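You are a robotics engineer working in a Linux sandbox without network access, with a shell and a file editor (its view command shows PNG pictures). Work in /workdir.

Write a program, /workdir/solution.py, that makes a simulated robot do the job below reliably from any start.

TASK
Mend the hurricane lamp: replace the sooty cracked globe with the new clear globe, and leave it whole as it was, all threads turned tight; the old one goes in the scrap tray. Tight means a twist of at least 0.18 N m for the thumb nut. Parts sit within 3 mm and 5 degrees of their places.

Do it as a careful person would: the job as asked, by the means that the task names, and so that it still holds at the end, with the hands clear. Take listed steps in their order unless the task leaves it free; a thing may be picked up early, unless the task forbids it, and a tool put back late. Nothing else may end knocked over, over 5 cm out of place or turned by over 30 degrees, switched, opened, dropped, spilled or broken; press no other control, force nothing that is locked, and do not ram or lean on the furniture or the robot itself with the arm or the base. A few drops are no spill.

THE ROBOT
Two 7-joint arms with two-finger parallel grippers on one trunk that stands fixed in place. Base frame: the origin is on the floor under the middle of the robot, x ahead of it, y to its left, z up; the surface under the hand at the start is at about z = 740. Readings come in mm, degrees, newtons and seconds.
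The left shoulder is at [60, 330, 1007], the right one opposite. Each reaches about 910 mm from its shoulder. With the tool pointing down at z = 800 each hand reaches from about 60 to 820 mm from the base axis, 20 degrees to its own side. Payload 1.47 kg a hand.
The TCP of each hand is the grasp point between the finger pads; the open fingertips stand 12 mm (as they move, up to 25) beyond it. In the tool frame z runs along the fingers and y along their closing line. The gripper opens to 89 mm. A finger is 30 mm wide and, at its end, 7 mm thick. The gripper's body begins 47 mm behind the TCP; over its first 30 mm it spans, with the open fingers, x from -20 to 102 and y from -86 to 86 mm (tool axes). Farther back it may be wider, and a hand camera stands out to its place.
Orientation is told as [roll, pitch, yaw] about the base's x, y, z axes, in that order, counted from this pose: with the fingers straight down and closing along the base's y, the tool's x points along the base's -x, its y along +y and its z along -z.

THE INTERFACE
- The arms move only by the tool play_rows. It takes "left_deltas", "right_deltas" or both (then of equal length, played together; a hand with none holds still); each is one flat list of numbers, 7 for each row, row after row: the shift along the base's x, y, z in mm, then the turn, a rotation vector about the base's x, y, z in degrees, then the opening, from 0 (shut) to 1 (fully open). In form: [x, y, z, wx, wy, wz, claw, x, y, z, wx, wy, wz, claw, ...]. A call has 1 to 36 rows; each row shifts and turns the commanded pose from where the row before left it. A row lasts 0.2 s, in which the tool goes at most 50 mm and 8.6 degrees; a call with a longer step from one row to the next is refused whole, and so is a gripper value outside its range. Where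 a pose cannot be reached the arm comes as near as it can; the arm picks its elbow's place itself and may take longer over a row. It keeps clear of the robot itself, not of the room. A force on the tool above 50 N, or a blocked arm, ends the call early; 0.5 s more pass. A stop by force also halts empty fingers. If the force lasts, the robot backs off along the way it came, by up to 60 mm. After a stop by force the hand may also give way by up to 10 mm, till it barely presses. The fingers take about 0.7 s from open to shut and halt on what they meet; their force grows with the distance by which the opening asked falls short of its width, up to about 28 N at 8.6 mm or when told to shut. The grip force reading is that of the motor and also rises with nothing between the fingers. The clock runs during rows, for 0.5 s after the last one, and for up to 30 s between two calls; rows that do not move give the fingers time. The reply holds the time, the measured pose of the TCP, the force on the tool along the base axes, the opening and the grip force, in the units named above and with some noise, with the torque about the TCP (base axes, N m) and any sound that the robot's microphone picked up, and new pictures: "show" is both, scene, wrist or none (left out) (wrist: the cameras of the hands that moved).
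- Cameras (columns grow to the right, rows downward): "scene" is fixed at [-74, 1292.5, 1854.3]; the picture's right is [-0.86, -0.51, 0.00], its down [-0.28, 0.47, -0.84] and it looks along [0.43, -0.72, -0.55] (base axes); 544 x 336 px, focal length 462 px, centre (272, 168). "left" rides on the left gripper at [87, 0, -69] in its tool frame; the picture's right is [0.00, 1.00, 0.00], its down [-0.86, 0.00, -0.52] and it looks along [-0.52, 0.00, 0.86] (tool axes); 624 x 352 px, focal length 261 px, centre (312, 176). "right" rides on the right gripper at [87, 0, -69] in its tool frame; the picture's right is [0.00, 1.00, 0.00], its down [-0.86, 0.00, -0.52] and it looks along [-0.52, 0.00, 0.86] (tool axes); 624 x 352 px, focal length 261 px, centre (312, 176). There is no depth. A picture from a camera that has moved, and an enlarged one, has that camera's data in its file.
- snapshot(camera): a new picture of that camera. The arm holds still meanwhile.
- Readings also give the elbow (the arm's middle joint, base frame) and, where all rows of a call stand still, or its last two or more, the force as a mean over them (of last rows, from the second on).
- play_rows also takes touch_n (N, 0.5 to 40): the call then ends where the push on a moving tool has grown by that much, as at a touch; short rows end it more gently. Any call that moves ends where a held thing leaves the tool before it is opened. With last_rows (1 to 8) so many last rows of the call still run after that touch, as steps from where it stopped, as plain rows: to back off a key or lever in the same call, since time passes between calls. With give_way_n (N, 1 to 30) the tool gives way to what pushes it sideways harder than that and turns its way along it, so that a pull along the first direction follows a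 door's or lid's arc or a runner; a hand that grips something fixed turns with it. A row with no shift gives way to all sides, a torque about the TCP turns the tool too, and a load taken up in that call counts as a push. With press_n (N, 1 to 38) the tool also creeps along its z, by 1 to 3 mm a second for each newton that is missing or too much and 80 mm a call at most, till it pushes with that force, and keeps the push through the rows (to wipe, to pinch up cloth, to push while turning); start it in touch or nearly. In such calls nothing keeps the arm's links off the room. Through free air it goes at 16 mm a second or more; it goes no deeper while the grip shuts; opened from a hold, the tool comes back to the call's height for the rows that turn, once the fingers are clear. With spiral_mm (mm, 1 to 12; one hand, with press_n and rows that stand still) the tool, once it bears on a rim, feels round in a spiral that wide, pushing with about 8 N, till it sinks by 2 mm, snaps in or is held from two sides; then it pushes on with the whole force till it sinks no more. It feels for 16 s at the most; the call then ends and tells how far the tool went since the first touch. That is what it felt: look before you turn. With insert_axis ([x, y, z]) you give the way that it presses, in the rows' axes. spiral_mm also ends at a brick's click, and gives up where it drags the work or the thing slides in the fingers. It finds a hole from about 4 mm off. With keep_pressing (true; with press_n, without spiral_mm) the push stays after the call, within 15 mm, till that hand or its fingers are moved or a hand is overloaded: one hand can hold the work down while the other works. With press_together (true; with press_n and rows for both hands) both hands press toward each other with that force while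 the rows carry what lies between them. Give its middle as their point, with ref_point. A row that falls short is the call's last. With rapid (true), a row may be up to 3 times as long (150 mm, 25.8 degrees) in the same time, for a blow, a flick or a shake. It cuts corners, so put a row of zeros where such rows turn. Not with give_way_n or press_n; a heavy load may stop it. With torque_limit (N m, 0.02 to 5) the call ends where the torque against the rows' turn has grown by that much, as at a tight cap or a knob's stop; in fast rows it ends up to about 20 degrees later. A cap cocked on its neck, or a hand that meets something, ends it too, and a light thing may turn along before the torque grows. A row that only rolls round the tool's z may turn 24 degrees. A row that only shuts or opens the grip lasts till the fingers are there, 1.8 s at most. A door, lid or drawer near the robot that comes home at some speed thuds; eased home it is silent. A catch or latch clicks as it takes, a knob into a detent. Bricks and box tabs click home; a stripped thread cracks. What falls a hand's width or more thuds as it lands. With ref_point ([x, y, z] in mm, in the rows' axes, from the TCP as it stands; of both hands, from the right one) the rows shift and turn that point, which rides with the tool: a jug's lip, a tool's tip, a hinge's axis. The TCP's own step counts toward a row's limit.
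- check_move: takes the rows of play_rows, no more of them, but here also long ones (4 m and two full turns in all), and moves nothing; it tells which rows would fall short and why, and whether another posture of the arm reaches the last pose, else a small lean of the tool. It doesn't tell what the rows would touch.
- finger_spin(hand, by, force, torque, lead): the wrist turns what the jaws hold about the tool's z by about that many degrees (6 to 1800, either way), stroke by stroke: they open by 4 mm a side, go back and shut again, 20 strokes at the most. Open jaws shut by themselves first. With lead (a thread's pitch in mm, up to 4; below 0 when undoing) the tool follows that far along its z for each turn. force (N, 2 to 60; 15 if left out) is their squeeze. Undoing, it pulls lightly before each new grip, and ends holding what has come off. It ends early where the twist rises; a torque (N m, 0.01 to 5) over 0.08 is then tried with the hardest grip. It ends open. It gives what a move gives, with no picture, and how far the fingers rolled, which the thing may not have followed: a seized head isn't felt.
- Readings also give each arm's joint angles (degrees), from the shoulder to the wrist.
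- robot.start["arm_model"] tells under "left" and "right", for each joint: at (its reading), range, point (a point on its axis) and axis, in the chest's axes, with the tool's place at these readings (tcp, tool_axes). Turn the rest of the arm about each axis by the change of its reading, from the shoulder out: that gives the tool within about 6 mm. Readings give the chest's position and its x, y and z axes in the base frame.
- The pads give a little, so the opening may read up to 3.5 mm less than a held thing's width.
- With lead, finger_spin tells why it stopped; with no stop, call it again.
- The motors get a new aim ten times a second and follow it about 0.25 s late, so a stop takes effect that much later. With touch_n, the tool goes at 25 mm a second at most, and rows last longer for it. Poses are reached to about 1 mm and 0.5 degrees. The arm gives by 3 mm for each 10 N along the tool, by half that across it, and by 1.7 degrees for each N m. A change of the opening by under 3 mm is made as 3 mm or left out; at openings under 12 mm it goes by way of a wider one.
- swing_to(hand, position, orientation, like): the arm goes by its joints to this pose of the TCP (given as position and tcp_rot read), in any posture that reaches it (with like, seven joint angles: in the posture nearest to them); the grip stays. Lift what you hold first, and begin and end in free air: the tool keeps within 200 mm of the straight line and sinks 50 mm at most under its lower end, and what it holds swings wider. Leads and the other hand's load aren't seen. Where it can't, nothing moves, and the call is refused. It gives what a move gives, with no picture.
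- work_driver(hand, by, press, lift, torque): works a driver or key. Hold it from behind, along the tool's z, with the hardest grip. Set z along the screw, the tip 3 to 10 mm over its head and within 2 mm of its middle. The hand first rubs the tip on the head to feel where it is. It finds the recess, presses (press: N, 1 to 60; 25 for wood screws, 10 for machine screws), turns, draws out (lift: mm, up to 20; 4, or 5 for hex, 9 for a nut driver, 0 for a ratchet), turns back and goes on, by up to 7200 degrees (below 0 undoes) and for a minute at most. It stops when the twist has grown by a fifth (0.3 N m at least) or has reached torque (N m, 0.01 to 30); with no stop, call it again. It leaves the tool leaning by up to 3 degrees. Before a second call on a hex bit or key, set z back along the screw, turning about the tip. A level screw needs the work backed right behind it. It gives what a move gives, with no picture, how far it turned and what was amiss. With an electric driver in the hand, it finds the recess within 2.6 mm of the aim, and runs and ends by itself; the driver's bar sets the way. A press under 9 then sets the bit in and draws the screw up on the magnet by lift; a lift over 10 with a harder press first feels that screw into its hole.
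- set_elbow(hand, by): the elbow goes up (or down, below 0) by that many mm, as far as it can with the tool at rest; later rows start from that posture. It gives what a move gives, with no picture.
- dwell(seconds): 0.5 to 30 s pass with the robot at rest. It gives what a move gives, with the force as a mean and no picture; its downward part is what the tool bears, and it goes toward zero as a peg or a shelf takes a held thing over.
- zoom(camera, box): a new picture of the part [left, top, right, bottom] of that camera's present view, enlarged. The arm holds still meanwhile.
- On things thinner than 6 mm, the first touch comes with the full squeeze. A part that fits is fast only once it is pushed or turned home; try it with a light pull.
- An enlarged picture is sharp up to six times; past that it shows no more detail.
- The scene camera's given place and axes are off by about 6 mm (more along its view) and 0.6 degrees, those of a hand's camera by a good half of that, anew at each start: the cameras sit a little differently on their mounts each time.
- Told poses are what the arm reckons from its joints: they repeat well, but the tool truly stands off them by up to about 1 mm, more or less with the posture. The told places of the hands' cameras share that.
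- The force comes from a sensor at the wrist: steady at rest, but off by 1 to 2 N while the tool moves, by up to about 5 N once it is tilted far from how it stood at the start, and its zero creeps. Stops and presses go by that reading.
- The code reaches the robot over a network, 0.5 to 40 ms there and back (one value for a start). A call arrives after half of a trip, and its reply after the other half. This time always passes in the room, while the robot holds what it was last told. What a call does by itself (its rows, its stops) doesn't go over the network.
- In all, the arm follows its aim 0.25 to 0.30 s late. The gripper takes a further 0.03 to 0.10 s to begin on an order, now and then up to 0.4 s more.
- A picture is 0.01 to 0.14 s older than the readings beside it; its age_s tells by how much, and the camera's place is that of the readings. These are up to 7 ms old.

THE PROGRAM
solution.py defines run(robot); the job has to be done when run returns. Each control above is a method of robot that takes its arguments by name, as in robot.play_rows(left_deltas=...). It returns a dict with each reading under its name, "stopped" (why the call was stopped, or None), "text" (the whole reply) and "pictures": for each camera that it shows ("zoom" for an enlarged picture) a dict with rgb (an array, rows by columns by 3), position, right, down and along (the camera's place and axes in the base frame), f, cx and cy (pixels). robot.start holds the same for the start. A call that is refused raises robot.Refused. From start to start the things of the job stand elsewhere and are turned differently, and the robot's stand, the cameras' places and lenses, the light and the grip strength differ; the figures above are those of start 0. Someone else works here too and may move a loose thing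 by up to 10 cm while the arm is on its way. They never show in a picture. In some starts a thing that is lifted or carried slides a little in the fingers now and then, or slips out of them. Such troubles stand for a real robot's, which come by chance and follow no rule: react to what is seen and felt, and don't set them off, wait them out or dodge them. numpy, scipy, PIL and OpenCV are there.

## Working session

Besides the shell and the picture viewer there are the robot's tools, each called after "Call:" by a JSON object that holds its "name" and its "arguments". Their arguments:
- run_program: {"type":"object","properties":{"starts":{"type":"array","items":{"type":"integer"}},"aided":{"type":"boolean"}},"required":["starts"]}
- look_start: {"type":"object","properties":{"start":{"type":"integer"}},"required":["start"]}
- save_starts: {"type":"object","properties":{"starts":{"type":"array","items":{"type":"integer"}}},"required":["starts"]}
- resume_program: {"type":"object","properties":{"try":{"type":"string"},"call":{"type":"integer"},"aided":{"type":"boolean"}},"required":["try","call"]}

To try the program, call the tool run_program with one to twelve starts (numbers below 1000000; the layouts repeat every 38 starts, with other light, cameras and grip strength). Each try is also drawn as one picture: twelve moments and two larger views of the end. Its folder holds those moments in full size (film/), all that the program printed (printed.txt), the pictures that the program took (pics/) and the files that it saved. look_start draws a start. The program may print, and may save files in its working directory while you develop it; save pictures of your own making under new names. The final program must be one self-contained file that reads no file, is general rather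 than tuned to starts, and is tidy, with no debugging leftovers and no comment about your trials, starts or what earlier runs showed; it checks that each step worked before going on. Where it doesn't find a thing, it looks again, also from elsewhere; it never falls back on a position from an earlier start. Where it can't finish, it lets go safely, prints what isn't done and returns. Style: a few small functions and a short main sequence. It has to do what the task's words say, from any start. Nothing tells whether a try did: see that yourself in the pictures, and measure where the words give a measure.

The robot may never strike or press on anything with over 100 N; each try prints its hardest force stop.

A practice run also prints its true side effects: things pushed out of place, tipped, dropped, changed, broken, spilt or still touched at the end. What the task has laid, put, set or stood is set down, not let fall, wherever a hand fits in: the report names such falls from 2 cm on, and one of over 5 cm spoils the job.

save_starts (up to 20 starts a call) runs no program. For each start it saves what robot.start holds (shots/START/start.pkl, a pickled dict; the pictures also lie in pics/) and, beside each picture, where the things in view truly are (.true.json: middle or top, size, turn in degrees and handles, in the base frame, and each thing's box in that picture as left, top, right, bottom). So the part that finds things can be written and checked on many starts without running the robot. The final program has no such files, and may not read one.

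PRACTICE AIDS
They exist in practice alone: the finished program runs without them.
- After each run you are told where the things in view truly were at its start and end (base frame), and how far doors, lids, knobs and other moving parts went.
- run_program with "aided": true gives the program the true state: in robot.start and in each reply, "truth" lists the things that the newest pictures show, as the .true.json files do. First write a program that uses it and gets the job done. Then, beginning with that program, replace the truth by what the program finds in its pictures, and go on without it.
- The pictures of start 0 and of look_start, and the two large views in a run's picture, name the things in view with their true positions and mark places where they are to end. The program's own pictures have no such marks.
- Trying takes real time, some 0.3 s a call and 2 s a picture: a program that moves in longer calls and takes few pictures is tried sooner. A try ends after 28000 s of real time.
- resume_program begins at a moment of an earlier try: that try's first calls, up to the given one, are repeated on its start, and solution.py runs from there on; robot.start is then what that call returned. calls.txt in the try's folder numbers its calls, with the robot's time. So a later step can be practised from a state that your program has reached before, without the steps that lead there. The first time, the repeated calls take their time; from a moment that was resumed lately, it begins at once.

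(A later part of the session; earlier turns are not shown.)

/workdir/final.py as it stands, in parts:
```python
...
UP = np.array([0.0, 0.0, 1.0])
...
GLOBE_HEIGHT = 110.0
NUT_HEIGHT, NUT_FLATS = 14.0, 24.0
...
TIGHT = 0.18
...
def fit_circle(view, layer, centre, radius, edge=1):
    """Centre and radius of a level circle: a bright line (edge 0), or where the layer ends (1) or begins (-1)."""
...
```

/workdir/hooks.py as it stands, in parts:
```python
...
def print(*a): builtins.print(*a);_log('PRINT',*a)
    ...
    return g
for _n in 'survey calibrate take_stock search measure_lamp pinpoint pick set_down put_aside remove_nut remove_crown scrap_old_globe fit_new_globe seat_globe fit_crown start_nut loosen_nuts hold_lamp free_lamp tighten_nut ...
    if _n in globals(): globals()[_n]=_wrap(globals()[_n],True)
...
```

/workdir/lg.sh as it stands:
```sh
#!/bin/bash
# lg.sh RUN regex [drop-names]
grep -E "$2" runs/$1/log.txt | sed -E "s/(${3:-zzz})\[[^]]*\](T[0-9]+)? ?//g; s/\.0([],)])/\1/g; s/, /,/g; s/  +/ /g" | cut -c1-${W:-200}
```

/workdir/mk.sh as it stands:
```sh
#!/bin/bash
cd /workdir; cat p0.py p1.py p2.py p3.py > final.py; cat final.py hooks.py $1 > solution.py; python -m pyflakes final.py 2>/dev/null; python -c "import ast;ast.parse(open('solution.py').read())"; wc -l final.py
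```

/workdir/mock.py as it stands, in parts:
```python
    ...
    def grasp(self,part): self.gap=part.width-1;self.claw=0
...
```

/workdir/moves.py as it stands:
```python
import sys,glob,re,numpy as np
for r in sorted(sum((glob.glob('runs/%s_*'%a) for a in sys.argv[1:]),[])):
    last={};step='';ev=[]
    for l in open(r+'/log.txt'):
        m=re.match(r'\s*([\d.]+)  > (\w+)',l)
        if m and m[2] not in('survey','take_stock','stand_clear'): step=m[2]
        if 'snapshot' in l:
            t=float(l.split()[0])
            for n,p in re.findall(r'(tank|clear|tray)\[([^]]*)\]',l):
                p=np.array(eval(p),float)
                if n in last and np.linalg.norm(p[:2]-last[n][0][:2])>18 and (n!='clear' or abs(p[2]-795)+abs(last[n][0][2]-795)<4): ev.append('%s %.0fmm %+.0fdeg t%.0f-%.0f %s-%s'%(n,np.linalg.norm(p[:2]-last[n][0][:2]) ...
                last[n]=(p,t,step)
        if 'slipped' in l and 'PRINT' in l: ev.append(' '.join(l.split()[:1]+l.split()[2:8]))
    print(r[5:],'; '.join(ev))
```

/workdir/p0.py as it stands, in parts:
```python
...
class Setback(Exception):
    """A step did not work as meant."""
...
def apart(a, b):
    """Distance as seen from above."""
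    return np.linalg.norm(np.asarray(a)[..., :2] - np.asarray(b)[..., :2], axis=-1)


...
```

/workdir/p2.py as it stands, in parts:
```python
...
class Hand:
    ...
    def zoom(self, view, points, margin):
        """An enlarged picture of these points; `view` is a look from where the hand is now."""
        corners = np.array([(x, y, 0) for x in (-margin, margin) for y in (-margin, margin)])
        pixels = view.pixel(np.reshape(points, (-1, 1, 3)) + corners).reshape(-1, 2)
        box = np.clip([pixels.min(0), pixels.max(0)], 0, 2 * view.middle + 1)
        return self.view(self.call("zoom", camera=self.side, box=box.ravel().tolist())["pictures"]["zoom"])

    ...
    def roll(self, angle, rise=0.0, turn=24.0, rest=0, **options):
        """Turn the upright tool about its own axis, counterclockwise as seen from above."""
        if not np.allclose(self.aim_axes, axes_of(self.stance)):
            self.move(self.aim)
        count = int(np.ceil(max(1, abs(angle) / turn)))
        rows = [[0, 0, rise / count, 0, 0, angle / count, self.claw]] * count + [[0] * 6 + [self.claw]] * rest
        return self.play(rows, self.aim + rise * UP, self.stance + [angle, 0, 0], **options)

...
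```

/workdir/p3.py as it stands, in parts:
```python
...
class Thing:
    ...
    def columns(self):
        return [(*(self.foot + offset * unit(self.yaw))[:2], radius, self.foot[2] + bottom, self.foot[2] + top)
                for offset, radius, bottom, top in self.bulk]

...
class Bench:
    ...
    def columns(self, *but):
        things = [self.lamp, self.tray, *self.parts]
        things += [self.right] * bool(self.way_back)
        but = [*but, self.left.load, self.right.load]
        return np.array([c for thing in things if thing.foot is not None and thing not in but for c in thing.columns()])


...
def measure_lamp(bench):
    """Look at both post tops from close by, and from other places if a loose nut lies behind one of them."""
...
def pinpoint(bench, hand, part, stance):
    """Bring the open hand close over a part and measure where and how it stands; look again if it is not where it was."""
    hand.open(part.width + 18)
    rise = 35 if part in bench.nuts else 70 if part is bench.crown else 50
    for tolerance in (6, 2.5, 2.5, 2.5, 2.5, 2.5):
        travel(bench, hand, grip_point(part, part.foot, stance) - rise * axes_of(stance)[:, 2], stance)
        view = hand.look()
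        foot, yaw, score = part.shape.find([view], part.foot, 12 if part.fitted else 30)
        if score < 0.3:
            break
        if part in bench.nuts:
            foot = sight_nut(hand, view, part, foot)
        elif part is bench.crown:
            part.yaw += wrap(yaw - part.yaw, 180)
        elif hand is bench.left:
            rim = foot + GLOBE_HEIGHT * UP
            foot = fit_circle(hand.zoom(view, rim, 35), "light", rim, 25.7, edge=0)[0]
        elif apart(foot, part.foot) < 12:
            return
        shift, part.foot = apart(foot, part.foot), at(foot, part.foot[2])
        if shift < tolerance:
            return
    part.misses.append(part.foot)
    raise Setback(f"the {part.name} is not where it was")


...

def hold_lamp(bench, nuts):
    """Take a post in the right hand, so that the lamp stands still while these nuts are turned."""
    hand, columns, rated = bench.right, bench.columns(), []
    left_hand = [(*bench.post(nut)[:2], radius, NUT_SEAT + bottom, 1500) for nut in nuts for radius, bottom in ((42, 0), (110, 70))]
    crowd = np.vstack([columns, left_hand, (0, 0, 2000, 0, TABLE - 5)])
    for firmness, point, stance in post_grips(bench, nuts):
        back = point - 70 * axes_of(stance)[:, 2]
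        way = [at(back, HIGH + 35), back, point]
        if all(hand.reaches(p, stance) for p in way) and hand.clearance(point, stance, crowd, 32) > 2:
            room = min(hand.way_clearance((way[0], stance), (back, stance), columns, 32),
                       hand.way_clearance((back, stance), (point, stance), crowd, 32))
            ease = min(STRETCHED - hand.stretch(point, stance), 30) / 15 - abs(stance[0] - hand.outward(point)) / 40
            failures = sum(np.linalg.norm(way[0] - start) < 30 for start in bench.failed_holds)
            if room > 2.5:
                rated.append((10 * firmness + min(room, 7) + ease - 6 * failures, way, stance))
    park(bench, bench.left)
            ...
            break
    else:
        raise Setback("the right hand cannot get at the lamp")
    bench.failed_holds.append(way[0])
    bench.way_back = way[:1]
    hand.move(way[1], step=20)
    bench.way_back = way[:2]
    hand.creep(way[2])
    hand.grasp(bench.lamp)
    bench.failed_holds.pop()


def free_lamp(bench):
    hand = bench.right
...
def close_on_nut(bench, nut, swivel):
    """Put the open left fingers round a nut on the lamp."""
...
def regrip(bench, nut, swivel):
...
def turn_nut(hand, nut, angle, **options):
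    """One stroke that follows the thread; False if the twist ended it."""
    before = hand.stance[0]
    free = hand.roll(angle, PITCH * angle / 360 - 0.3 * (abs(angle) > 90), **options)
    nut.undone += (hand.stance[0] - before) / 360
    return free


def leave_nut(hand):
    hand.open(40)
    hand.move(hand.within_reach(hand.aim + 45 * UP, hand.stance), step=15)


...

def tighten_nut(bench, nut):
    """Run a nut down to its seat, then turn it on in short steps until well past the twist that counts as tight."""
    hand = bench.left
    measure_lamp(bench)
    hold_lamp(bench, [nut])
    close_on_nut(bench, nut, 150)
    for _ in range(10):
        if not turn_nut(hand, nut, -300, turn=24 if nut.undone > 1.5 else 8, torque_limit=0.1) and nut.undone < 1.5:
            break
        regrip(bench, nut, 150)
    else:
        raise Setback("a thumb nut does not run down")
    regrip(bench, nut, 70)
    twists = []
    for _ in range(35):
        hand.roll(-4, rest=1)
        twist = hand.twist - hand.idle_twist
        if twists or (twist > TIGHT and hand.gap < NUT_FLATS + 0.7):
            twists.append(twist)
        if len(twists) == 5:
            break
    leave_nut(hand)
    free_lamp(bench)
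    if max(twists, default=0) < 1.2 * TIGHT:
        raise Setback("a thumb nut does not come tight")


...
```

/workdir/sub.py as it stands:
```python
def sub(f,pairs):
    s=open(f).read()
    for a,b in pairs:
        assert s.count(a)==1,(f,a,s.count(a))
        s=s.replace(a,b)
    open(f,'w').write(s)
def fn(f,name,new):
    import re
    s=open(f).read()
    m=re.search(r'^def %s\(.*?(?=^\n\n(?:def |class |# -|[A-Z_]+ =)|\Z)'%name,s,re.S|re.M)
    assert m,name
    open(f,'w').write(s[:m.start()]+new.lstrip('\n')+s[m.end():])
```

```bash
cd /workdir; python - <<'EOF'
from sub import *
sub('p3.py',[('''        things = [self.lamp, self.tray, *self.parts]
        things += [self.right] * bool(self.way_back)
        but = [*but, self.left.load, self.right.load]
        return np.array([c for thing in things if thing.foot is not None and thing not in but for c in thing.columns()])
''','''        """All that is in the way: the things that are not in hand, and the right arm while it is at the lamp."""
        but = [*but, self.left.load, self.right.load]
        things = [thing for thing in (self.lamp, self.tray, *self.parts) if thing.foot is not None and thing not in but]
        return np.array([column for thing in things + [self.right] * bool(self.way_back) for column in thing.columns()])
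'''),
('''def hold_lamp(bench, nuts):
    """Take a post in the right hand, so that the lamp stands still while these nuts are turned."""
''','''@contextmanager
def lamp_held(bench, nuts):
    """Hold a post in the right hand, so that the lamp stands still while these nuts are turned."""
'''),
('''    hand.grasp(bench.lamp)
    bench.failed_holds.pop()
''','''    hand.grasp(bench.lamp)
    yield
    bench.failed_holds.pop()
    free_lamp(bench)
'''),
('''        hold_lamp(bench, nuts)
        for nut in nuts:
            close_on_nut(bench, nut, -60)
            turn_nut(hand, nut, 120, turn=10)
            nut.stiff = False
            leave_nut(hand)
        free_lamp(bench)
''','''        with lamp_held(bench, nuts):
            for nut in nuts:
                close_on_nut(bench, nut, -60)
                turn_nut(hand, nut, 120, turn=10)
                nut.stiff = False
                leave_nut(hand)
'''),
('''        elif hand is bench.left:
            rim = foot + GLOBE_HEIGHT * UP
            foot = fit_circle(hand.zoom(view, rim, 35), "light", rim, 25.7, edge=0)[0]
        elif apart(foot, part.foot) < 12:
            return
''','''        elif part is bench.new and hand is bench.left:
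            rim = foot + GLOBE_HEIGHT * UP
            foot = fit_circle(hand.zoom(view, rim, 35), "light", rim, 25.7, edge=0)[0]
        elif hand is bench.right and apart(foot, part.foot) < 12:
            return
''')])
fn('p3.py','tighten_nut','''
def run_down(bench, nut):
    """Turn a nut down its thread until it meets the crown."""
    for _ in range(10):
        if not turn_nut(bench.left, nut, -300, turn=24 if nut.undone > 1.5 else 8, torque_limit=0.1) and nut.undone < 1.5:
            return
        regrip(bench, nut, 150)
    raise Setback("a thumb nut does not run down")


def nip_up(hand):
    """Turn a seated nut on in short steps, well past the twist that counts as tight, and tell the highest twist felt."""
    twists = []
    for _ in range(35):
        hand.roll(-4, rest=1)
        twist = hand.twist - hand.idle_twist
        if twists or (twist > TIGHT and hand.gap < NUT_FLATS + 0.7):
            twists.append(twist)
        if len(twists) == 5:
            break
    return max(twists, default=0)


def tighten_nut(bench, nut):
    measure_lamp(bench)
    with lamp_held(bench, [nut]):
        close_on_nut(bench, nut, 150)
        run_down(bench, nut)
        regrip(bench, nut, 70)
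        if nip_up(bench.left) < 1.2 * TIGHT:
            raise Setback("a thumb nut does not come tight")
        leave_nut(bench.left)
''')
EOF
cat mock.py; cat tw.py
```

```text
import sys,pickle,traceback
from multiprocessing import Pool
from kin import truth
SRC=open('final.py').read()
def go(job):
    s,seed=job
    G={};exec(SRC,G);np=G['np'];at=G['at'];apart=G['apart'];Hand=G['Hand'];UP=G['UP'];Setback=G['Setback']
    rng=np.random.default_rng(seed*100+s);notes=[]
    class R: start=pickle.load(open(f'shots/{s}/start.pkl','rb'))
    t=truth(s);L,ly=t['lamp tank'];N=t['clear globe'][0];TR=t['scrap tray'][0];L,N,TR=(at(p,740) for p in(L,N,TR))
    edge=min(TR[1]-90,N[1]-60,-200);far=max(TR[0]+90,L[0]+120,N[0]+60)
    def ok(L,N,TR): return apart(L,N)>135 and apart(L,TR)>165 and apart(N,TR)>125 and L[0]>360 and N[0]>330 and TR[0]>360 and max(L[0]+70,N[0]+40,TR[0]+70)<far+30 and min(L[1]-70,N[1]-40,TR[1]-70)>edge-10 and L[1]<fy-80
    fy=max(400,L[1]+200)
    what=''
    if seed:
        for _ in range(500):
            k=rng.choice([0,1,1,1,2]);d=G['unit'](rng.uniform(0,360))*rng.uniform(50,100);P=[L,N,TR];P[k]=P[k]+d
            if ok(*P):
                L,N,TR=P;what='LNT'[k]
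                if k==0: ly+=rng.uniform(-60,60)
                break
    def play(self,rows,point,stance,**k):
        st=self.stretch(point,stance)
        if not 235<st<655: notes.append('reach %s %d %s'%(self.side,round(st,-1),'/'.join(x.name for x in traceback.extract_stack()[-5:-2])))
        sw=stance[0]-self.outward(point)
        if abs(sw)>172: notes.append('swivel %d %s'%(sw,where[-1]))
        self.aim=self.pos=np.array(point,float);self.stance=np.array(stance,float);self.axes=self.aim_axes=G['axes_of'](stance);self.gap=self.claw*88.8 if self.claw else self.gap
        return True
    Hand.play=play;Hand.swing=lambda self,p,s,wrist=None:play(self,[],np.array(p,float),np.array(s,float))
    state={'tilt':0,'yaw':0}
    def tip_nut(b,n,st,lean,f=G['tip_nut']): f(b,n,st,lean);state['tilt']-=90;state['yaw']=st[0]+180
    G['tip_nut']=tip_nut
    class V:
        origin=np.zeros(3)
        def hide(self,p): pass
        def sample(self,layer,p):
            if layer=='light' and state['tilt']==180 and apart(p[0,0],b.nuts[0].foot)<12: return np.arange(100.)-40
            if layer!='bare': return np.ones(p.shape[:2],np.float32)
            return ((p[...,0]>290)&(p[...,0]<far+20)&(p[...,1]>edge)&((p[...,1]<fy)|(p[...,0]<470))&(apart(p,L)>70)&(apart(p,N)>40)&(apart(p,TR)>85)).astype(np.float32)
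    Hand.look=lambda self:V();Hand.zoom=lambda self,*a:V()
    def grasp(self,part): self.gap=part.width-1;self.claw=0
    Hand.grasp=grasp
    def lower(self,point,tries=3): self.move(point);return 0
    Hand.lower=lower
    def find(self,views,centre,half):
        yaw=b.crown.yaw if self is G['CROWN'] else b.lamp.yaw
        if self is G['NUT'] and state['tilt']==90 and apart(b.nuts[0].foot,centre)<10: return centre,yaw,0.5
        if self is G['NUT_ON_EDGE']: yaw=state['yaw']
        return np.array(centre,float),yaw,1.0
    G['Shape'].find=find;G['fit_circle']=lambda v,l,c,r,edge=1:(c,r);G['stud_tip']=lambda v,g:at(g,922)
    G['sight_crown']=lambda h:setattr(h.load,'yaw',h.stance[0]+h.load_yaw)
    G['holds_fast']=lambda h:where[-1]=='start_nut'
    def turn_nut(h,nut,angle,**k):
        h.roll(angle);nut.undone+=angle/360
        if nut.undone<0: nut.undone=0;h.twist=1;return False
        return True
    G['turn_nut']=turn_nut
    def regrip(bench,nut,sw,f=G['regrip']): f(bench,nut,sw);bench.left.gap=24
    G['regrip']=regrip
    b=G['Bench'](R);where=['start']
    G['park'](b,b.right);b.place_lamp(L,ly);b.new.foot=N;b.tray.foot=TR;b.views=[V()];b.left.swing((420,20,1200),(0,15,0))
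    def calibrate(b):
        h,centre=b.left,b.lamp.foot;near=min((b.post(n) for n in b.nuts),key=lambda p:apart(p,G['SHOULDER']['left']));so=G['wrap'](b.lamp.yaw+90-h.outward(centre),180);h.open(40)
        for p,hh,sw in[(centre,330,so),(centre,275,so),(near,275,125),(near,240,125),(near,240,0),(near,240,-125),(near,275,-125)]: G['travel'](b,h,at(p,740+hh),h.facing(p,sw))
    def drop(b):
        if not seed: return
        n=b.nuts[0];cols=b.columns(n)
        for _ in range(500):
            p=n.foot+G['unit'](rng.uniform(0,360))*rng.uniform(0,220)
            if min(apart(cols,p)-cols[:,2])>14 and p[0]>305 and p[0]<far and edge+15<p[1]<fy: n.foot=p;state.update(tilt=rng.choice([0,90,180]),yaw=rng.uniform(0,360));notes.append('') if 0 else 0;break
    steps=[(calibrate,),(G['loosen_nuts'],),*((G['remove_nut'],n) for n in b.nuts),(G['remove_crown'],),(G['scrap_old_globe'],),(G['fit_new_globe'],),(G['fit_crown'],),(drop,),*((G['start_nut'],n) for n in b.nuts),*((G['tighten_nut'],n) for n in b.nuts),(G['finish'],)]
    for f,*a in steps:
        where.append(f.__name__)
        try: f(b,*a)
        except Setback as e:
            notes.append('FAIL %s: %s [%s]'%(f.__name__,e,'/'.join(x.name for x in traceback.extract_tb(e.__traceback__)[2:])));
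            if f.__name__=='start_nut': notes.append('nut %s'%np.round(a[0].foot[:2]))
            break
    return s,seed,what,np.round(L[:2]),round(ly),np.round(N[:2]),np.round(TR[:2]),sorted(set(notes))
if __name__=='__main__':
    seeds=eval(sys.argv[1]);lay=eval(sys.argv[2]) if len(sys.argv)>2 else range(38)
    import os;os.environ['OMP_NUM_THREADS']='1'
    res=Pool().map(go,[(s,k) for k in seeds for s in lay],1)
    bad=[r for r in res if r[-1]]
    for r in bad: print(*r)
    print(len(bad),'of',len(res),'with notes;',sum(any('FAIL' in n for n in r[-1]) for r in res),'fail')
import sys,glob,re
for r in sorted(glob.glob('runs/%s_*'%sys.argv[1])):
    L=open(r+'/log.txt').read().split('> tighten_nut')[1:]
    for seg in L:
        seg=seg.split('> finish')[0]
        g=re.findall(r'grasp L.*tw (\S+) gap (\S+)',seg);t=re.findall(r'roll L -4 .*F \[(.*?),(.*?),.*tw (\S+) gap (\S+)',seg)
        if not t: continue
        print(r[9:],'idle',g[-1][0],'n',len(t),' '.join('%.2f'%float(x[2]) for x in t[-10:]),'gap',t[-1][3],'F',t[-1][0],t[-1][1])
```

```bash
cd /workdir; python - <<'EOF'
from sub import *
sub('mock.py',[("self.gap=self.claw*88.8 if self.claw else self.gap\n","self.gap=self.claw*88.8 if self.claw else self.gap\n        self.elbow=(self.pos-247*self.axes[:,2]+G['SHOULDER'][self.side])/2+130*UP\n")])
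sub('hooks.py',[("loosen_nuts hold_lamp free_lamp","loosen_nuts run_down free_lamp")])
EOF
./mk.sh; time OMP_NUM_THREADS=1 python mock.py '[0]'
```

```text
1303 final.py
0 of 38 with notes; 0 fail
real	1m18.053s
user	2m29.588s
sys	0m1.435s
```

Call:
{"name": "run_program", "arguments": {"starts": [141,114,115,116,117,118,119,120,121,122,123,124], "aided": true}}

```text
start 141: the program ran to its end; ended at 913 s after 581 calls; force stops 0; side effects: none; picture: runs/040_start141/film.png
truly, at the start (base frame, mm): lamp tank middle [671.0, 66.0, 831.0], turned -113.0 degrees; clear globe middle [469.0, -129.0, 795.0], turned 170.0 degrees; lamp crown middle [671.0, 66.0, 934.0], turned -113.0 degrees; thumb nut middle [698.0, 129.0, 918.0], turned -113.0 degrees; thumb nut middle [645.0, 3.0, 918.0], turned -113.0 degrees; sooty cracked globe middle [671.0, 66.0, 851.0], turned -113.0 degrees; scrap tray top [699.0, -142.0, 744.0], turned -104.0 degrees
truly, at the end (base frame, mm): lamp tank middle [663.0, 63.0, 831.0], turned -111.0 degrees; clear globe middle [662.0, 63.0, 851.0], turned 152.0 degrees; lamp crown middle [663.0, 63.0, 934.0], turned -111.0 degrees; thumb nut middle [688.0, 127.0, 918.0], turned -49.0 degrees; thumb nut middle [639.0, 0.0, 918.0], turned 20.0 degrees; sooty cracked globe middle [699.0, -141.0, 799.0], turned -60.0 degrees; perch ring middle [565.0, 470.0, 746.0], turned -90.0 degrees; feeder dish middle [555.0, 710.0, 800.0], turned -90.0 degrees
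The lamp is mended.

start 114: the program ran to its end; ended at 933 s after 596 calls; force stops 0; side effects: none; picture: runs/040_start114/film.png
truly, at the start (base frame, mm): lamp tank middle [490.0, 167.0, 831.0], turned -62.0 degrees; clear globe middle [505.0, 8.0, 795.0], turned -102.0 degrees; lamp crown middle [490.0, 167.0, 934.0], turned -62.0 degrees; thumb nut middle [458.0, 227.0, 918.0], turned -62.0 degrees; thumb nut middle [521.0, 107.0, 918.0], turned -62.0 degrees; sooty cracked globe middle [490.0, 167.0, 851.0], turned -62.0 degrees; scrap tray top [722.0, -61.0, 744.0], turned -85.0 degrees
truly, at the end (base frame, mm): lamp tank middle [486.0, 166.0, 831.0], turned -63.0 degrees; clear globe middle [486.0, 165.0, 851.0], turned -88.0 degrees; lamp crown middle [486.0, 166.0, 934.0], turned -63.0 degrees; thumb nut middle [455.0, 226.0, 918.0], turned 78.0 degrees; thumb nut middle [517.0, 105.0, 918.0], turned 88.0 degrees; sooty cracked globe middle [722.0, -62.0, 799.0], turned -61.0 degrees; scrap tray top [722.0, -61.0, 744.0], turned -85.0 degrees; perch ring middle [615.0, 520.0, 746.0], turned -90.0 degrees
fit new globe: the new globe is not where it was
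The lamp is mended.

start 115: the program ran to its end; ended at 928 s after 574 calls; force stops 0; side effects: none; picture: runs/040_start115/film.png
truly, at the start (base frame, mm): lamp tank middle [596.0, 248.0, 831.0], turned -40.0 degrees; clear globe middle [415.0, 76.0, 795.0], turned 170.0 degrees; lamp crown middle [596.0, 248.0, 934.0], turned -40.0 degrees; thumb nut middle [544.0, 292.0, 918.0], turned -40.0 degrees; thumb nut middle [647.0, 204.0, 918.0], turned -40.0 degrees; sooty cracked globe middle [596.0, 248.0, 851.0], turned -40.0 degrees; scrap tray top [684.0, -8.0, 744.0], turned 163.0 degrees
truly, at the end (base frame, mm): lamp tank middle [591.0, 248.0, 831.0], turned -40.0 degrees; clear globe middle [592.0, 248.0, 851.0], turned -165.0 degrees; lamp crown middle [591.0, 248.0, 934.0], turned -40.0 degrees; thumb nut middle [539.0, 292.0, 918.0], turned 124.0 degrees; thumb nut middle [643.0, 204.0, 918.0], turned 77.0 degrees; sooty cracked globe middle [685.0, -10.0, 799.0], turned -57.0 degrees; scrap tray top [684.0, -8.0, 744.0], turned 163.0 degrees
fit crown: the crown is not where it was
The lamp is mended.

start 116: the program ran to its end; ended at 893 s after 555 calls; force stops 0; side effects: none; picture: runs/040_start116/film.png
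truly, at the start (base frame, mm): lamp tank middle [584.0, 201.0, 831.0], turned -71.0 degrees; clear globe middle [544.0, -197.0, 795.0], turned 33.0 degrees; lamp crown middle [584.0, 201.0, 934.0], turned -71.0 degrees; thumb nut middle [562.0, 265.0, 918.0], turned -71.0 degrees; thumb nut middle [607.0, 136.0, 918.0], turned -71.0 degrees; sooty cracked globe middle [584.0, 201.0, 851.0], turned -71.0 degrees; scrap tray top [522.0, -14.0, 744.0], turned -103.0 degrees; scrap tray middle [522.0, -14.0, 752.0], turned -103.0 degrees
truly, at the end (base frame, mm): lamp tank middle [584.0, 194.0, 831.0], turned -68.0 degrees; clear globe middle [584.0, 193.0, 851.0], turned 45.0 degrees; lamp crown middle [584.0, 194.0, 934.0], turned -68.0 degrees; thumb nut middle [558.0, 257.0, 918.0], turned 88.0 degrees; thumb nut middle [609.0, 131.0, 918.0], turned -174.0 degrees; sooty cracked globe middle [524.0, -16.0, 799.0], turned -79.0 degrees; scrap tray top [522.0, -14.0, 744.0], turned -103.0 degrees; perch ring middle [565.0, 470.0, 746.0], turned -90.0 degrees
The lamp is mended.

start 117: the program ran to its end; ended at 928 s after 598 calls; force stops 0; side effects: none; picture: runs/040_start117/film.png
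truly, at the start (base frame, mm): lamp tank middle [513.0, 157.0, 831.0], turned -129.0 degrees; clear globe middle [378.0, -26.0, 795.0], turned 63.0 degrees; lamp crown middle [513.0, 157.0, 934.0], turned -129.0 degrees; thumb nut middle [556.0, 210.0, 918.0], turned -129.0 degrees; thumb nut middle [469.0, 105.0, 918.0], turned -129.0 degrees; sooty cracked globe middle [513.0, 157.0, 851.0], turned -129.0 degrees; scrap tray top [603.0, -135.0, 744.0], turned -148.0 degrees; perch ring middle [565.0, 470.0, 746.0], turned -90.0 degrees
truly, at the end (base frame, mm): lamp tank middle [510.0, 157.0, 831.0], turned -132.0 degrees; clear globe middle [511.0, 158.0, 851.0], turned 116.0 degrees; lamp crown middle [510.0, 157.0, 934.0], turned -132.0 degrees; thumb nut middle [555.0, 208.0, 918.0], turned -25.0 degrees; thumb nut middle [464.0, 107.0, 918.0], turned -63.0 degrees; sooty cracked globe middle [603.0, -135.0, 799.0], turned 173.0 degrees; scrap tray top [603.0, -135.0, 744.0], turned -148.0 degrees; perch ring middle [565.0, 470.0, 746.0], turned -90.0 degrees; feeder dish middle [555.0, 710.0, 800.0], turned -90.0 degrees
start nut: the thumb nut is not where it was
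The lamp is mended.

start 118: the program ran to its end; ended at 908 s after 569 calls; force stops 0; side effects: none; picture: runs/040_start118/film.png
truly, at the start (base frame, mm): lamp tank middle [585.0, 116.0, 831.0], turned -110.0 degrees; clear globe middle [536.0, -64.0, 795.0], turned 174.0 degrees; lamp crown middle [585.0, 116.0, 934.0], turned -110.0 degrees; thumb nut middle [609.0, 180.0, 918.0], turned -110.0 degrees; thumb nut middle [562.0, 52.0, 918.0], turned -110.0 degrees; sooty cracked globe middle [585.0, 116.0, 851.0], turned -110.0 degrees; scrap tray top [681.0, -167.0, 744.0], turned -9.0 degrees
truly, at the end (base frame, mm): lamp tank middle [586.0, 114.0, 831.0], turned -112.0 degrees; clear globe middle [587.0, 115.0, 851.0], turned 148.0 degrees; lamp crown middle [586.0, 114.0, 934.0], turned -112.0 degrees; thumb nut middle [611.0, 177.0, 918.0], turned 19.0 degrees; thumb nut middle [561.0, 51.0, 918.0], turned -30.0 degrees; sooty cracked globe middle [677.0, -165.0, 799.0], turned -129.0 degrees
The lamp is mended.

start 119: the program ran to its end; ended at 1098 s after 669 calls; force stops 0; side effects: none; picture: runs/040_start119/film.png
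truly, at the start (base frame, mm): lamp tank middle [613.0, 201.0, 831.0], turned -35.0 degrees; clear globe middle [600.0, -53.0, 795.0], turned -53.0 degrees; lamp crown middle [613.0, 201.0, 934.0], turned -35.0 degrees; thumb nut middle [557.0, 240.0, 918.0], turned -35.0 degrees; thumb nut middle [669.0, 162.0, 918.0], turned -35.0 degrees; sooty cracked globe middle [613.0, 201.0, 851.0], turned -35.0 degrees; scrap tray top [835.0, -129.0, 744.0], turned -87.0 degrees
truly, at the end (base frame, mm): lamp tank middle [614.0, 201.0, 831.0], turned -35.0 degrees; clear globe middle [614.0, 200.0, 851.0], turned -36.0 degrees; lamp crown middle [614.0, 201.0, 934.0], turned -35.0 degrees; thumb nut middle [558.0, 240.0, 918.0], turned 123.0 degrees; thumb nut middle [669.0, 161.0, 918.0], turned 116.0 degrees; sooty cracked globe middle [837.0, -127.0, 799.0], turned -52.0 degrees; scrap tray top [835.0, -129.0, 744.0], turned -87.0 degrees
scrap old globe: the scrap tray is not where it was
scrap old globe: the old globe is not where it was
The lamp is mended.

start 120: the program ran to its end; ended at 944 s after 604 calls; force stops 0; side effects: none; picture: runs/040_start120/film.png
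truly, at the start (base frame, mm): lamp tank middle [639.0, 107.0, 831.0], turned -137.0 degrees; clear globe middle [400.0, -1.0, 795.0], turned -142.0 degrees; lamp crown middle [639.0, 107.0, 934.0], turned -137.0 degrees; thumb nut middle [689.0, 153.0, 918.0], turned -137.0 degrees; thumb nut middle [590.0, 60.0, 918.0], turned -137.0 degrees; sooty cracked globe middle [639.0, 107.0, 851.0], turned -137.0 degrees; scrap tray top [711.0, -95.0, 744.0], turned -77.0 degrees
truly, at the end (base frame, mm): lamp tank middle [645.0, 94.0, 831.0], turned -141.0 degrees; clear globe middle [644.0, 92.0, 851.0], turned -98.0 degrees; lamp crown middle [645.0, 93.0, 934.0], turned -141.0 degrees; thumb nut middle [698.0, 136.0, 918.0], turned -18.0 degrees; thumb nut middle [592.0, 51.0, 918.0], turned 19.0 degrees; sooty cracked globe middle [711.0, -98.0, 799.0], turned 174.0 degrees; scrap tray top [711.0, -95.0, 744.0], turned -77.0 degrees; perch ring middle [615.0, 470.0, 746.0], turned -90.0 degrees
The lamp is mended.

start 121: the program ran to its end; ended at 651 s after 376 calls; force stops 0; side effects: hurr globe old was dropped, not set down; picture: runs/040_start121/film.png
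truly, at the start (base frame, mm): lamp tank middle [398.0, 123.0, 831.0], turned -94.0 degrees; clear globe middle [397.0, -43.0, 795.0], turned 18.0 degrees; lamp crown middle [398.0, 123.0, 934.0], turned -94.0 degrees; thumb nut middle [402.0, 191.0, 918.0], turned -94.0 degrees; thumb nut middle [393.0, 55.0, 918.0], turned -94.0 degrees; sooty cracked globe middle [398.0, 123.0, 851.0], turned -94.0 degrees; scrap tray top [646.0, -149.0, 744.0], turned -89.0 degrees; scrap tray middle [646.0, -149.0, 752.0], turned -89.0 degrees
truly, at the end (base frame, mm): lamp tank middle [401.0, 124.0, 831.0], turned -90.0 degrees; clear globe middle [397.0, -43.0, 795.0], turned 18.0 degrees; lamp crown middle [580.0, 150.0, 776.0], turned -105.0 degrees; thumb nut middle [501.0, 249.0, 747.0], turned -76.0 degrees; thumb nut middle [278.0, 11.0, 747.0], turned -106.0 degrees; sooty cracked globe middle [536.0, -67.0, 777.0], turned -139.0 degrees; scrap tray top [646.0, -150.0, 744.0], turned -89.0 degrees
scrap old globe: the old globe slipped out of the fingers
scrap old globe: the old globe is not where it was
scrap old globe: the old globe is not in sight
scrap old globe: the old globe is not where it was
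scrap old globe: the old globe is not in sight
scrap old globe: the old globe is not in sight
scrap old globe: the old globe is not where it was
Not done: scrap old globe, fit new globe, fit crown, start nut, start nut, tighten nut, tighten nut, finish

start 122: the program ran to its end; ended at 1008 s after 627 calls; force stops 0; side effects: none; picture: runs/040_start122/film.png
truly, at the start (base frame, mm): lamp tank middle [497.0, 8.0, 831.0], turned -107.0 degrees; clear globe middle [728.0, 89.0, 795.0], turned -143.0 degrees; lamp crown middle [497.0, 8.0, 934.0], turned -107.0 degrees; thumb nut middle [518.0, 73.0, 918.0], turned -107.0 degrees; thumb nut middle [477.0, -57.0, 918.0], turned -107.0 degrees; sooty cracked globe middle [497.0, 8.0, 851.0], turned -107.0 degrees; scrap tray top [760.0, -145.0, 744.0], turned -76.0 degrees
truly, at the end (base frame, mm): lamp tank middle [498.0, 10.0, 831.0], turned -105.0 degrees; clear globe middle [497.0, 8.0, 851.0], turned 168.0 degrees; lamp crown middle [498.0, 10.0, 934.0], turned -105.0 degrees; thumb nut middle [515.0, 75.0, 918.0], turned 28.0 degrees; thumb nut middle [480.0, -56.0, 918.0], turned 147.0 degrees; sooty cracked globe middle [761.0, -144.0, 799.0], turned -125.0 degrees; scrap tray top [760.0, -145.0, 744.0], turned -76.0 degrees
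tighten nut: there is no free way
tighten nut: there is no free way
The lamp is mended.

start 123: the program ran to its end; ended at 899 s after 576 calls; force stops 0; side effects: none; picture: runs/040_start123/film.png
truly, at the start (base frame, mm): lamp tank middle [670.0, 351.0, 831.0], turned -178.0 degrees; clear globe middle [465.0, 152.0, 795.0], turned 36.0 degrees; lamp crown middle [670.0, 351.0, 934.0], turned -178.0 degrees; thumb nut middle [738.0, 353.0, 918.0], turned -178.0 degrees; thumb nut middle [602.0, 348.0, 918.0], turned -178.0 degrees; sooty cracked globe middle [670.0, 351.0, 851.0], turned -178.0 degrees; scrap tray top [726.0, 186.0, 744.0], turned 88.0 degrees; perch ring middle [615.0, 620.0, 746.0], turned -90.0 degrees
truly, at the end (base frame, mm): lamp tank middle [673.0, 338.0, 831.0], turned -179.0 degrees; clear globe middle [674.0, 339.0, 851.0], turned 54.0 degrees; lamp crown middle [673.0, 338.0, 934.0], turned -179.0 degrees; thumb nut middle [741.0, 339.0, 918.0], turned -47.0 degrees; thumb nut middle [605.0, 337.0, 918.0], turned -35.0 degrees; sooty cracked globe middle [729.0, 186.0, 799.0], turned 172.0 degrees
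The lamp is mended.

start 124: the program ran to its end; ended at 906 s after 583 calls; force stops 0; side effects: none; picture: runs/040_start124/film.png
truly, at the start (base frame, mm): lamp tank middle [671.0, 213.0, 831.0], turned -107.0 degrees; clear globe middle [569.0, 36.0, 795.0], turned 75.0 degrees; lamp crown middle [671.0, 213.0, 934.0], turned -107.0 degrees; thumb nut middle [691.0, 279.0, 918.0], turned -107.0 degrees; thumb nut middle [652.0, 148.0, 918.0], turned -107.0 degrees; sooty cracked globe middle [671.0, 213.0, 851.0], turned -107.0 degrees; scrap tray top [785.0, 2.0, 744.0], turned -81.0 degrees
truly, at the end (base frame, mm): lamp tank middle [676.0, 209.0, 831.0], turned -109.0 degrees; clear globe middle [677.0, 209.0, 851.0], turned 39.0 degrees; lamp crown middle [676.0, 209.0, 934.0], turned -109.0 degrees; thumb nut middle [698.0, 273.0, 918.0], turned 41.0 degrees; thumb nut middle [654.0, 145.0, 918.0], turned 29.0 degrees; sooty cracked globe middle [787.0, 1.0, 799.0], turned 179.0 degrees
The lamp is mended.
```

```bash
cd /workdir; W=230 ./lg.sh 040_start121 '.' 'tank|clear|crown|tray' | awk '/scrap_old_globe/{p=1} p' | head -24; W=230 ./lg.sh 040_start122 '! |PRINT|creep R'; python moves.py 040
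```

```text
 375.3 > scrap_old_globe 
 375.3 plan_carry (L,R) old globe [648,-150,744] -> (R,[52.99,0,0],[17.02,0,0])
 375.3 plan_carry (L) old globe [402.37,124.11,796] -> (L,[-51.02,0,0],[-51.02,0,0])
 375.3 > pinpoint L old globe [-51.02,0,0]
 382.9 creep L [402.37,124.11,962] -> None pos [402.6,123.7,962.9] F [-0.4,-0.3,-0.3] tw 0.01 gap 72.5 J [9,-14,21,131,6,62,-23]
 382.9 PIC 25 call 239 snapshot nut[501,249,747,-76] nut[278,11,747,-106] sooty[401,124,851,-90] 
 382.9 find OLD_GLOBE [402.37,124.11,796] 12 -> ([402.37,124.11,796],0,0.848)
 389.7 > pinpoint R old globe [52.99,0,0]
 398.9 creep R [402.37,124.11,962] -> None pos [402.8,124.7,962.4] F [0.3,-0.3,0] tw 0 gap 72.0 J [19,25,42,92,-17,70,11]
 398.9 PIC 26 call 248 snapshot nut[501,249,747,-76] nut[278,11,747,-106] sooty[401,124,851,-90] 
 398.9 find OLD_GLOBE [402.37,124.11,796] 12 -> ([408.62,124.11,796],0,0.833)
 398.9 > pick R old globe [52.99,0,0] 70
 402.6 creep R [402.37,124.11,912] -> None pos [402.3,124.2,912.6] F [0.1,0,0.1] tw 0 gap 72.0 J [19,27,41,97,-19,63,12]
 404.1 grasp R old globe -> None pos [402.4,124.2,912.5] F [0.4,-0.3,0] tw 0 gap 53.6 J [19,27,41,97,-19,63,12]
 408.3 STOP call 254 stopped in row 7 (right hand): the held thing left the tool; the commanded pose is now the measured one ['heard: thud'] [502,124.9,982.5]
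 408.3 ! play call 254 right the old globe slipped out of the fingers to [519.63,124.27,982.5] [52.99,0,0] pos [502,124.9,982.5] F [0.2,0.3,-0.4] gap 6.9 J [24,39,36,66,-21,82,3]
 408.3 PRINT scrap old globe: the old globe slipped out of the fingers
 408.3 > stand_clear 
 412.3 > free_lamp 
 419.3 > survey 
 424.2 PIC 27 call 266 snapshot nut[501,249,747,-76] nut[278,11,747,-106] sooty[536,-67,777,-139]T101
 425.7 PIC 28 call 268 snapshot nut[501,249,747,-76] nut[278,11,747,-106] sooty[536,-67,777,-139]T101
 428.5 PIC 29 call 270 snapshot nut[501,249,747,-76] nut[278,11,747,-106] sooty[536,-67,777,-139]T101
 429.9 PIC 30 call 272 snapshot nut[501,249,747,-76] nut[278,11,747,-106] sooty[536,-67,777,-139]T101
 58.5 creep R [474.48,-64.66,829.23] -> None pos [474.3,-64.3,828.8] F [0.3,0.5,0.6] tw 0.01 gap 31.7 J [4,16,11,140,108,52,24]
 391.5 creep R [486.81,4.86,960.78] -> None pos [486.3,4.6,961] F [-0.2,0.1,0.5] tw 0 gap 72.0 J [6,7,33,114,-5,48,4]
 395.3 creep R [494.99,11.28,911.87] -> None pos [494.2,11,912.4] F [-0.2,-0.1,0.6] tw 0 gap 72.0 J [8,13,31,116,-10,41,7]
 639.4 creep R [477.78,-63.04,832.07] -> None pos [477.5,-63.5,832.7] F [-0.2,0.1,0.7] tw -0.01 gap 31.7 J [-5,11,35,138,105,19,45]
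 772.0 creep R [503.41,79.13,879.23] -> None pos [503.3,78.9,879.3] F [-1,0.7,0.8] tw -0.05 gap 32.3 J [74,31,-16,108,-74,58,-48]
 774.1 PRINT tighten nut: there is no free way
 818.4 creep R [503.04,79.48,879.23] -> None pos [503,79.1,879.5] F [-1.2,0.8,0.8] tw -0.05 gap 32.0 J [74,31,-16,108,-74,58,-48]
 820.8 PRINT tighten nut: there is no free way
 865.5 creep R [480.54,-57.67,799.07] -> None pos [479.6,-57.7,799.2] F [-0.1,0.2,0.3] tw -0.01 gap 32.0 J [-10,20,34,134,91,28,39]
1007.6 PRINT The lamp is mended.
040_start114 clear 53mm -2deg t408-417 fit_new_globe-fit_new_globe
040_start115 
040_start116 
040_start117 
040_start118 
040_start119 
040_start120 
040_start121 408.3 scrap old globe: the old globe
040_start122 
040_start123 
040_start124 
040_start141 
```

View /workdir/runs/040_start121/film.png

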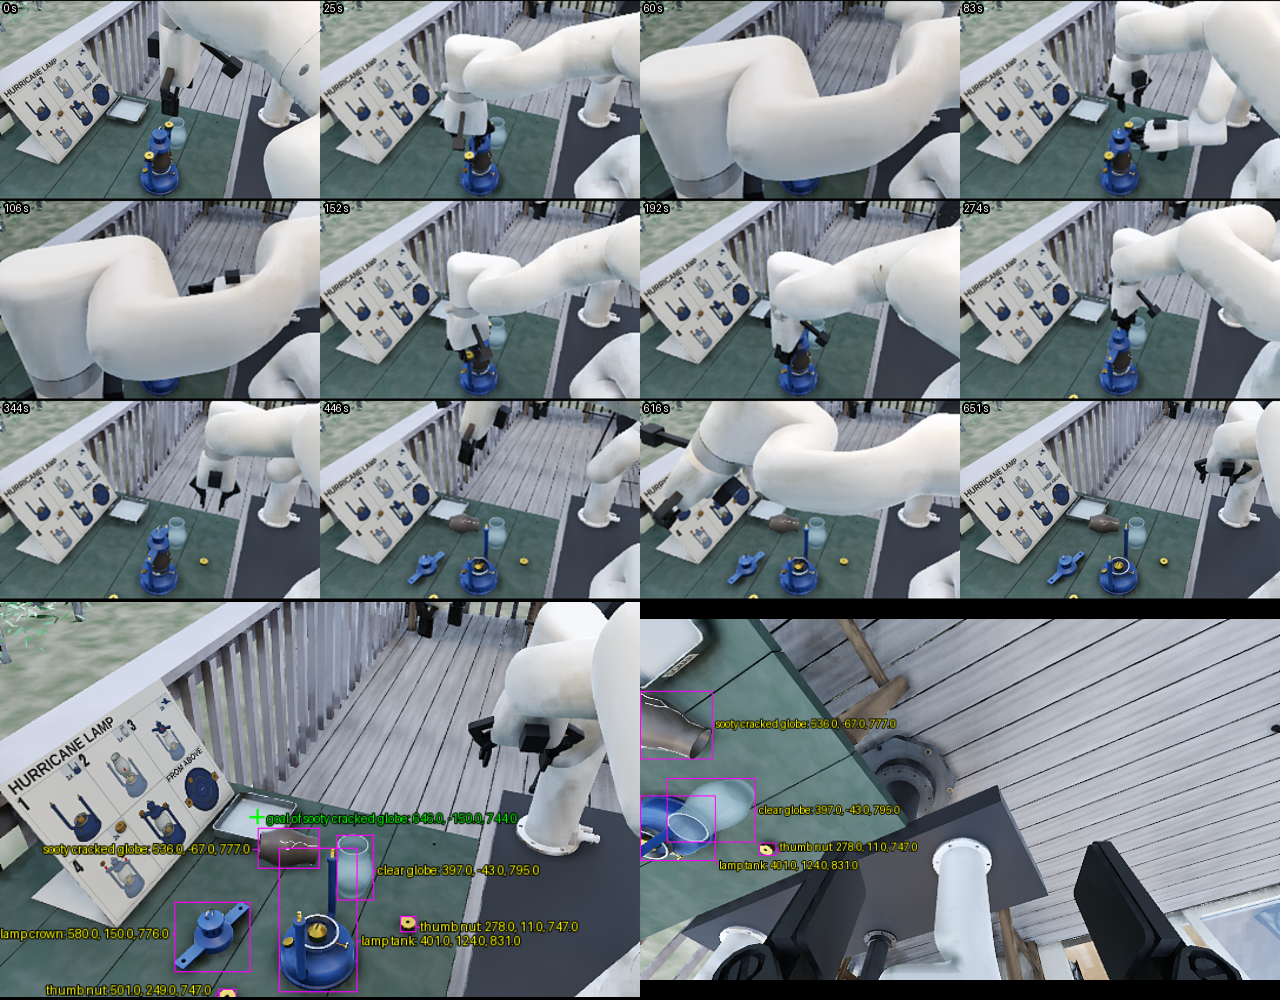

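```bash
cd /workdir; cat > e1.py <<'EOF'

@experiment
def run(robot):
    def tr():
        o=[t for t in robot.snapshot(camera='right')['truth'] if 'sooty' in t['name']]
        return [(t['centre'],t['yaw'],t.get('tilt')) for t in o]
    print(robot.start['right_position'],robot.start['right_finger_gap'],robot.start['right_grasp_force'],tr())
    for i in range(4):
        r=robot.play_rows(right_deltas=[0,0,8.75,0,0,0,0]*2)
        print(r['time_s'],r['right_position'],r['right_finger_gap'],r['right_contact_force'],r['stopped'],tr())
    for i in range(5):
        r=robot.play_rows(right_deltas=[12,0,0,0,0,0,0]*2)
        print(r['time_s'],r['right_position'],r['right_finger_gap'],r['right_contact_force'],r['stopped'],tr())
        if r['stopped']: break
EOF
cat exp.py e1.py > x.py; ./mk.sh x.py; sed -n 249,256p runs/040_start121/calls.txt; grep -h -A6 -E "> (seat_globe|sight_tray)" runs/0{34,36,38,40}_*/log.txt | grep lower | sed -E 's/.*-> ([-0-9.e]+) pos.*gap ([0-9.]+).*/\1:\2/' | tr '\n' ' '; grep -h "slipped" runs/0*/log.txt | grep "! play" | cut -c1-220
```

```text
1303 final.py
249 399.8 s play_rows
250 400.7 s play_rows
251 402.6 s play_rows
252 404.1 s play_rows
253 406.5 s play_rows
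254 408.3 s play_rows
255 409.3 s play_rows
256 410.0 s play_rows
0.2:53.2 0.00152:53.1 -0.2:52.4 -0.1:54.0 0.4:54.0 -0.000233:52.4 -0.298:52.1 0.101:53.2 0.803:53.5 -0.000401:53.5 0.301:53.2 0.0019:53.2 -0.103:53.9 0.2:53.2 0.1:52.8 -0.0923:53.4 8:51.9 -0.0996:53.6 -0.3:53.1 0.31:54.0 -0.101:53.5 0.107:53.9 0.2:53.3 0.000312:54.0 -0.1:53.7 -0.101:52.1 -0.0997:53.1 0.102:53.6 0.0995:54.0 -0.119:54.0 -0.7:52.9 0.0996:53.6 0.2:54.0 0.589:53.6 4.7:52.0 0.00395:52.4 -0.00425:53.9 0.000402:52.8 -0.299:53.6 0.000534:53.3 -0.1:53.3 -0.299:52.5 0.202:54.1 0.12:54.0 0.0998:53.2 0.00124:53.5 0.1:53.5 0.0117:52.4 0.1:54.0 -0.2:52.8 0.2:53.3 0.101:54.0 -0.398:53.7 5.3:52.1 0.0993:53.5 0.3:54.0 0.297:52.9 0.2:52.9 0.000229:52.1 -0.0998:52.7 0.192:54.0 0.4:54.0 -0.105:54.0 0.0988:53.6 -0.00384:54.0 0.301:53.5 0.00131:54.0 0.2:53.6 0.3:52.5 -0.00138:53.1 0.0977:54.0 -0.3:53.2 0.102:53.6 -0.0954:54.1 -0.1:53.5 -0.199:52.8 0.101:52.8 -0.0882:54.1 0.2:53.1 -0.198:53.1 -0.202:53.1 -0.0903:53.1 0.299:54.1 -0.5:54.1 1.6:53.7 0.692:53.6 -0.0995:52.0 -0.108:53.6 -0.197:53.3 0.0993:53.3  291.7   ! play call 198 left the thumb nut slipped out of the fingers to [562.62, 48.8, 959.3] [130.77, 0.0, 0.0] pos [562.7, 48.8, 959.3] F [1.0, 0.1, 0.2] gap 0.0 J [39, 21, -12, 91, 5, 68, 157]
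 224.8     ! play call 164 left the thumb nut slipped out of the fingers to [409.9, 299.96, 779.5] [-4.9, 0.0, 0.0] pos [409.3, 299.5, 852.1] F [0.3, 0.7, 0.4] gap 0.0 J [-5, -12, 10, 151, 4, 42, -2]
 700.5     ! play call 478 left the thumb nut slipped out of the fingers to [499.98, 239.91, 959.0] [-11.56, 0.0, 0.0] pos [465.9, 224.2, 958.8] F [-0.3, 0.8, -0.5] gap 0.0 J [10, -9, 4, 128, 1, 61, -48]
 195.3   ! play call 128 left the thumb nut slipped out of the fingers to [658.45, 275.42, 959.8] [154.79, 0.0, 0.0] pos [658.3, 275.3, 959.7] F [0.4, 0.2, -0.3] gap 0.0 J [12, 26, -8, 84, 4, 70, 158]
 366.8   ! play call 240 left the old globe slipped out of the fingers to [604.18, 82.03, 982.5] [18.72, 12.0, 0.0] pos [511.4, 152.6, 981.8] F [-0.4, -0.3, 0.3] gap 0.0 J [31, -4, -6, 122, -11, 54, 50]
 315.1     ! play call 209 left the thumb nut slipped out of the fingers to [452.02, 219.0, 978.5] [144.2, 0.0, 0.0] pos [452.7, 219.0, 978.3] F [0.0, 0.5, 0.4] gap 0.0 J [3, -12, 12, 128, 3, 64, 158]
 211.1     ! play call 139 left the thumb nut slipped out of the fingers to [667.3, 160.4, 998.5] [144.47, 0.0, 0.0] pos [667.6, 160.5, 998.9] F [-0.2, -0.1, -0.3] gap 0.0 J [20, 33, -6, 66, 4, 81, 158]
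 408.3   ! play call 254 right the old globe slipped out of the fingers to [519.63, 124.27, 982.5] [52.99, 0.0, 0.0] pos [502.0, 124.9, 982.5] F [0.2, 0.3, -0.4] gap 6.9 J [24, 39, 36, 66, -21, 82, 3]
```

Call:
{"name": "resume_program", "arguments": {"try": "040_start121", "call": 252, "aided": true}}

```text
start 121: the program ran to its end; ended at 411 s after 15 calls; force stops 0; side effects: hurr globe old was dropped, not set down; picture: runs/041_start121/film.png
truly, at the start (base frame, mm): lamp tank middle [398.0, 123.0, 831.0], turned -94.0 degrees; clear globe middle [397.0, -43.0, 795.0], turned 18.0 degrees; lamp crown middle [398.0, 123.0, 934.0], turned -94.0 degrees; thumb nut middle [402.0, 191.0, 918.0], turned -94.0 degrees; thumb nut middle [393.0, 55.0, 918.0], turned -94.0 degrees; sooty cracked globe middle [398.0, 123.0, 851.0], turned -94.0 degrees; scrap tray top [646.0, -149.0, 744.0], turned -89.0 degrees; scrap tray middle [646.0, -149.0, 752.0], turned -89.0 degrees
truly, at the end (base frame, mm): lamp tank middle [401.0, 124.0, 831.0], turned -90.0 degrees; clear globe middle [397.0, -43.0, 795.0], turned 18.0 degrees; lamp crown middle [581.0, 150.0, 776.0], turned -105.0 degrees; thumb nut middle [501.0, 249.0, 747.0], turned -76.0 degrees; thumb nut middle [278.0, 11.0, 747.0], turned -106.0 degrees; sooty cracked globe middle [489.0, 111.0, 794.0], turned -76.0 degrees; scrap tray top [646.0, -149.0, 744.0], turned -89.0 degrees; scrap tray middle [646.0, -149.0, 752.0], turned -89.0 degrees; perch ring middle [565.0, 470.0, 746.0], turned -90.0 degrees; leaflet middle [839.0, -19.0, 873.0], turned -91.0 degrees; feeder dish middle [555.0, 710.0, 800.0], turned -90.0 degrees
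[402.3, 124.4, 912.6] 53.6 27.7 [([402.0, 123.0, 851.0], -90.0, 0)]
405.1 [402.6, 124.5, 929.5] 53.6 [0.5, 0.2, -1.6] None [([402.0, 124.0, 868.0], -90.0, 0)]
406.1 [402.3, 125.1, 947.0] 53.1 [0.3, 0.0, -1.3] None [([401.0, 124.0, 885.0], -88.0, 0)]
407.1 [402.1, 124.4, 965.6] 53.1 [0.0, 0.1, -1.5] None [([401.0, 124.0, 904.0], -88.0, 0)]
408.1 [402.0, 124.5, 982.7] 53.1 [0.3, -0.5, -1.5] None [([401.0, 124.0, 921.0], -88.0, 0)]
409.1 [426.8, 124.6, 982.1] 53.1 [0.2, -0.2, -1.5] None [([426.0, 124.0, 921.0], -88.0, 0)]
410.2 [450.4, 124.4, 982.9] 53.1 [0.3, -0.1, -1.3] None [([450.0, 124.0, 921.0], -88.0, 0)]
411.3 [474.2, 124.4, 982.7] 20.7 [0.2, -0.2, -0.2] stopped in row 2 (right hand): the held thing left the tool; the commanded pose is now the measured one [([490.0, 112.0, 794.0], -76.0, 55)]
```

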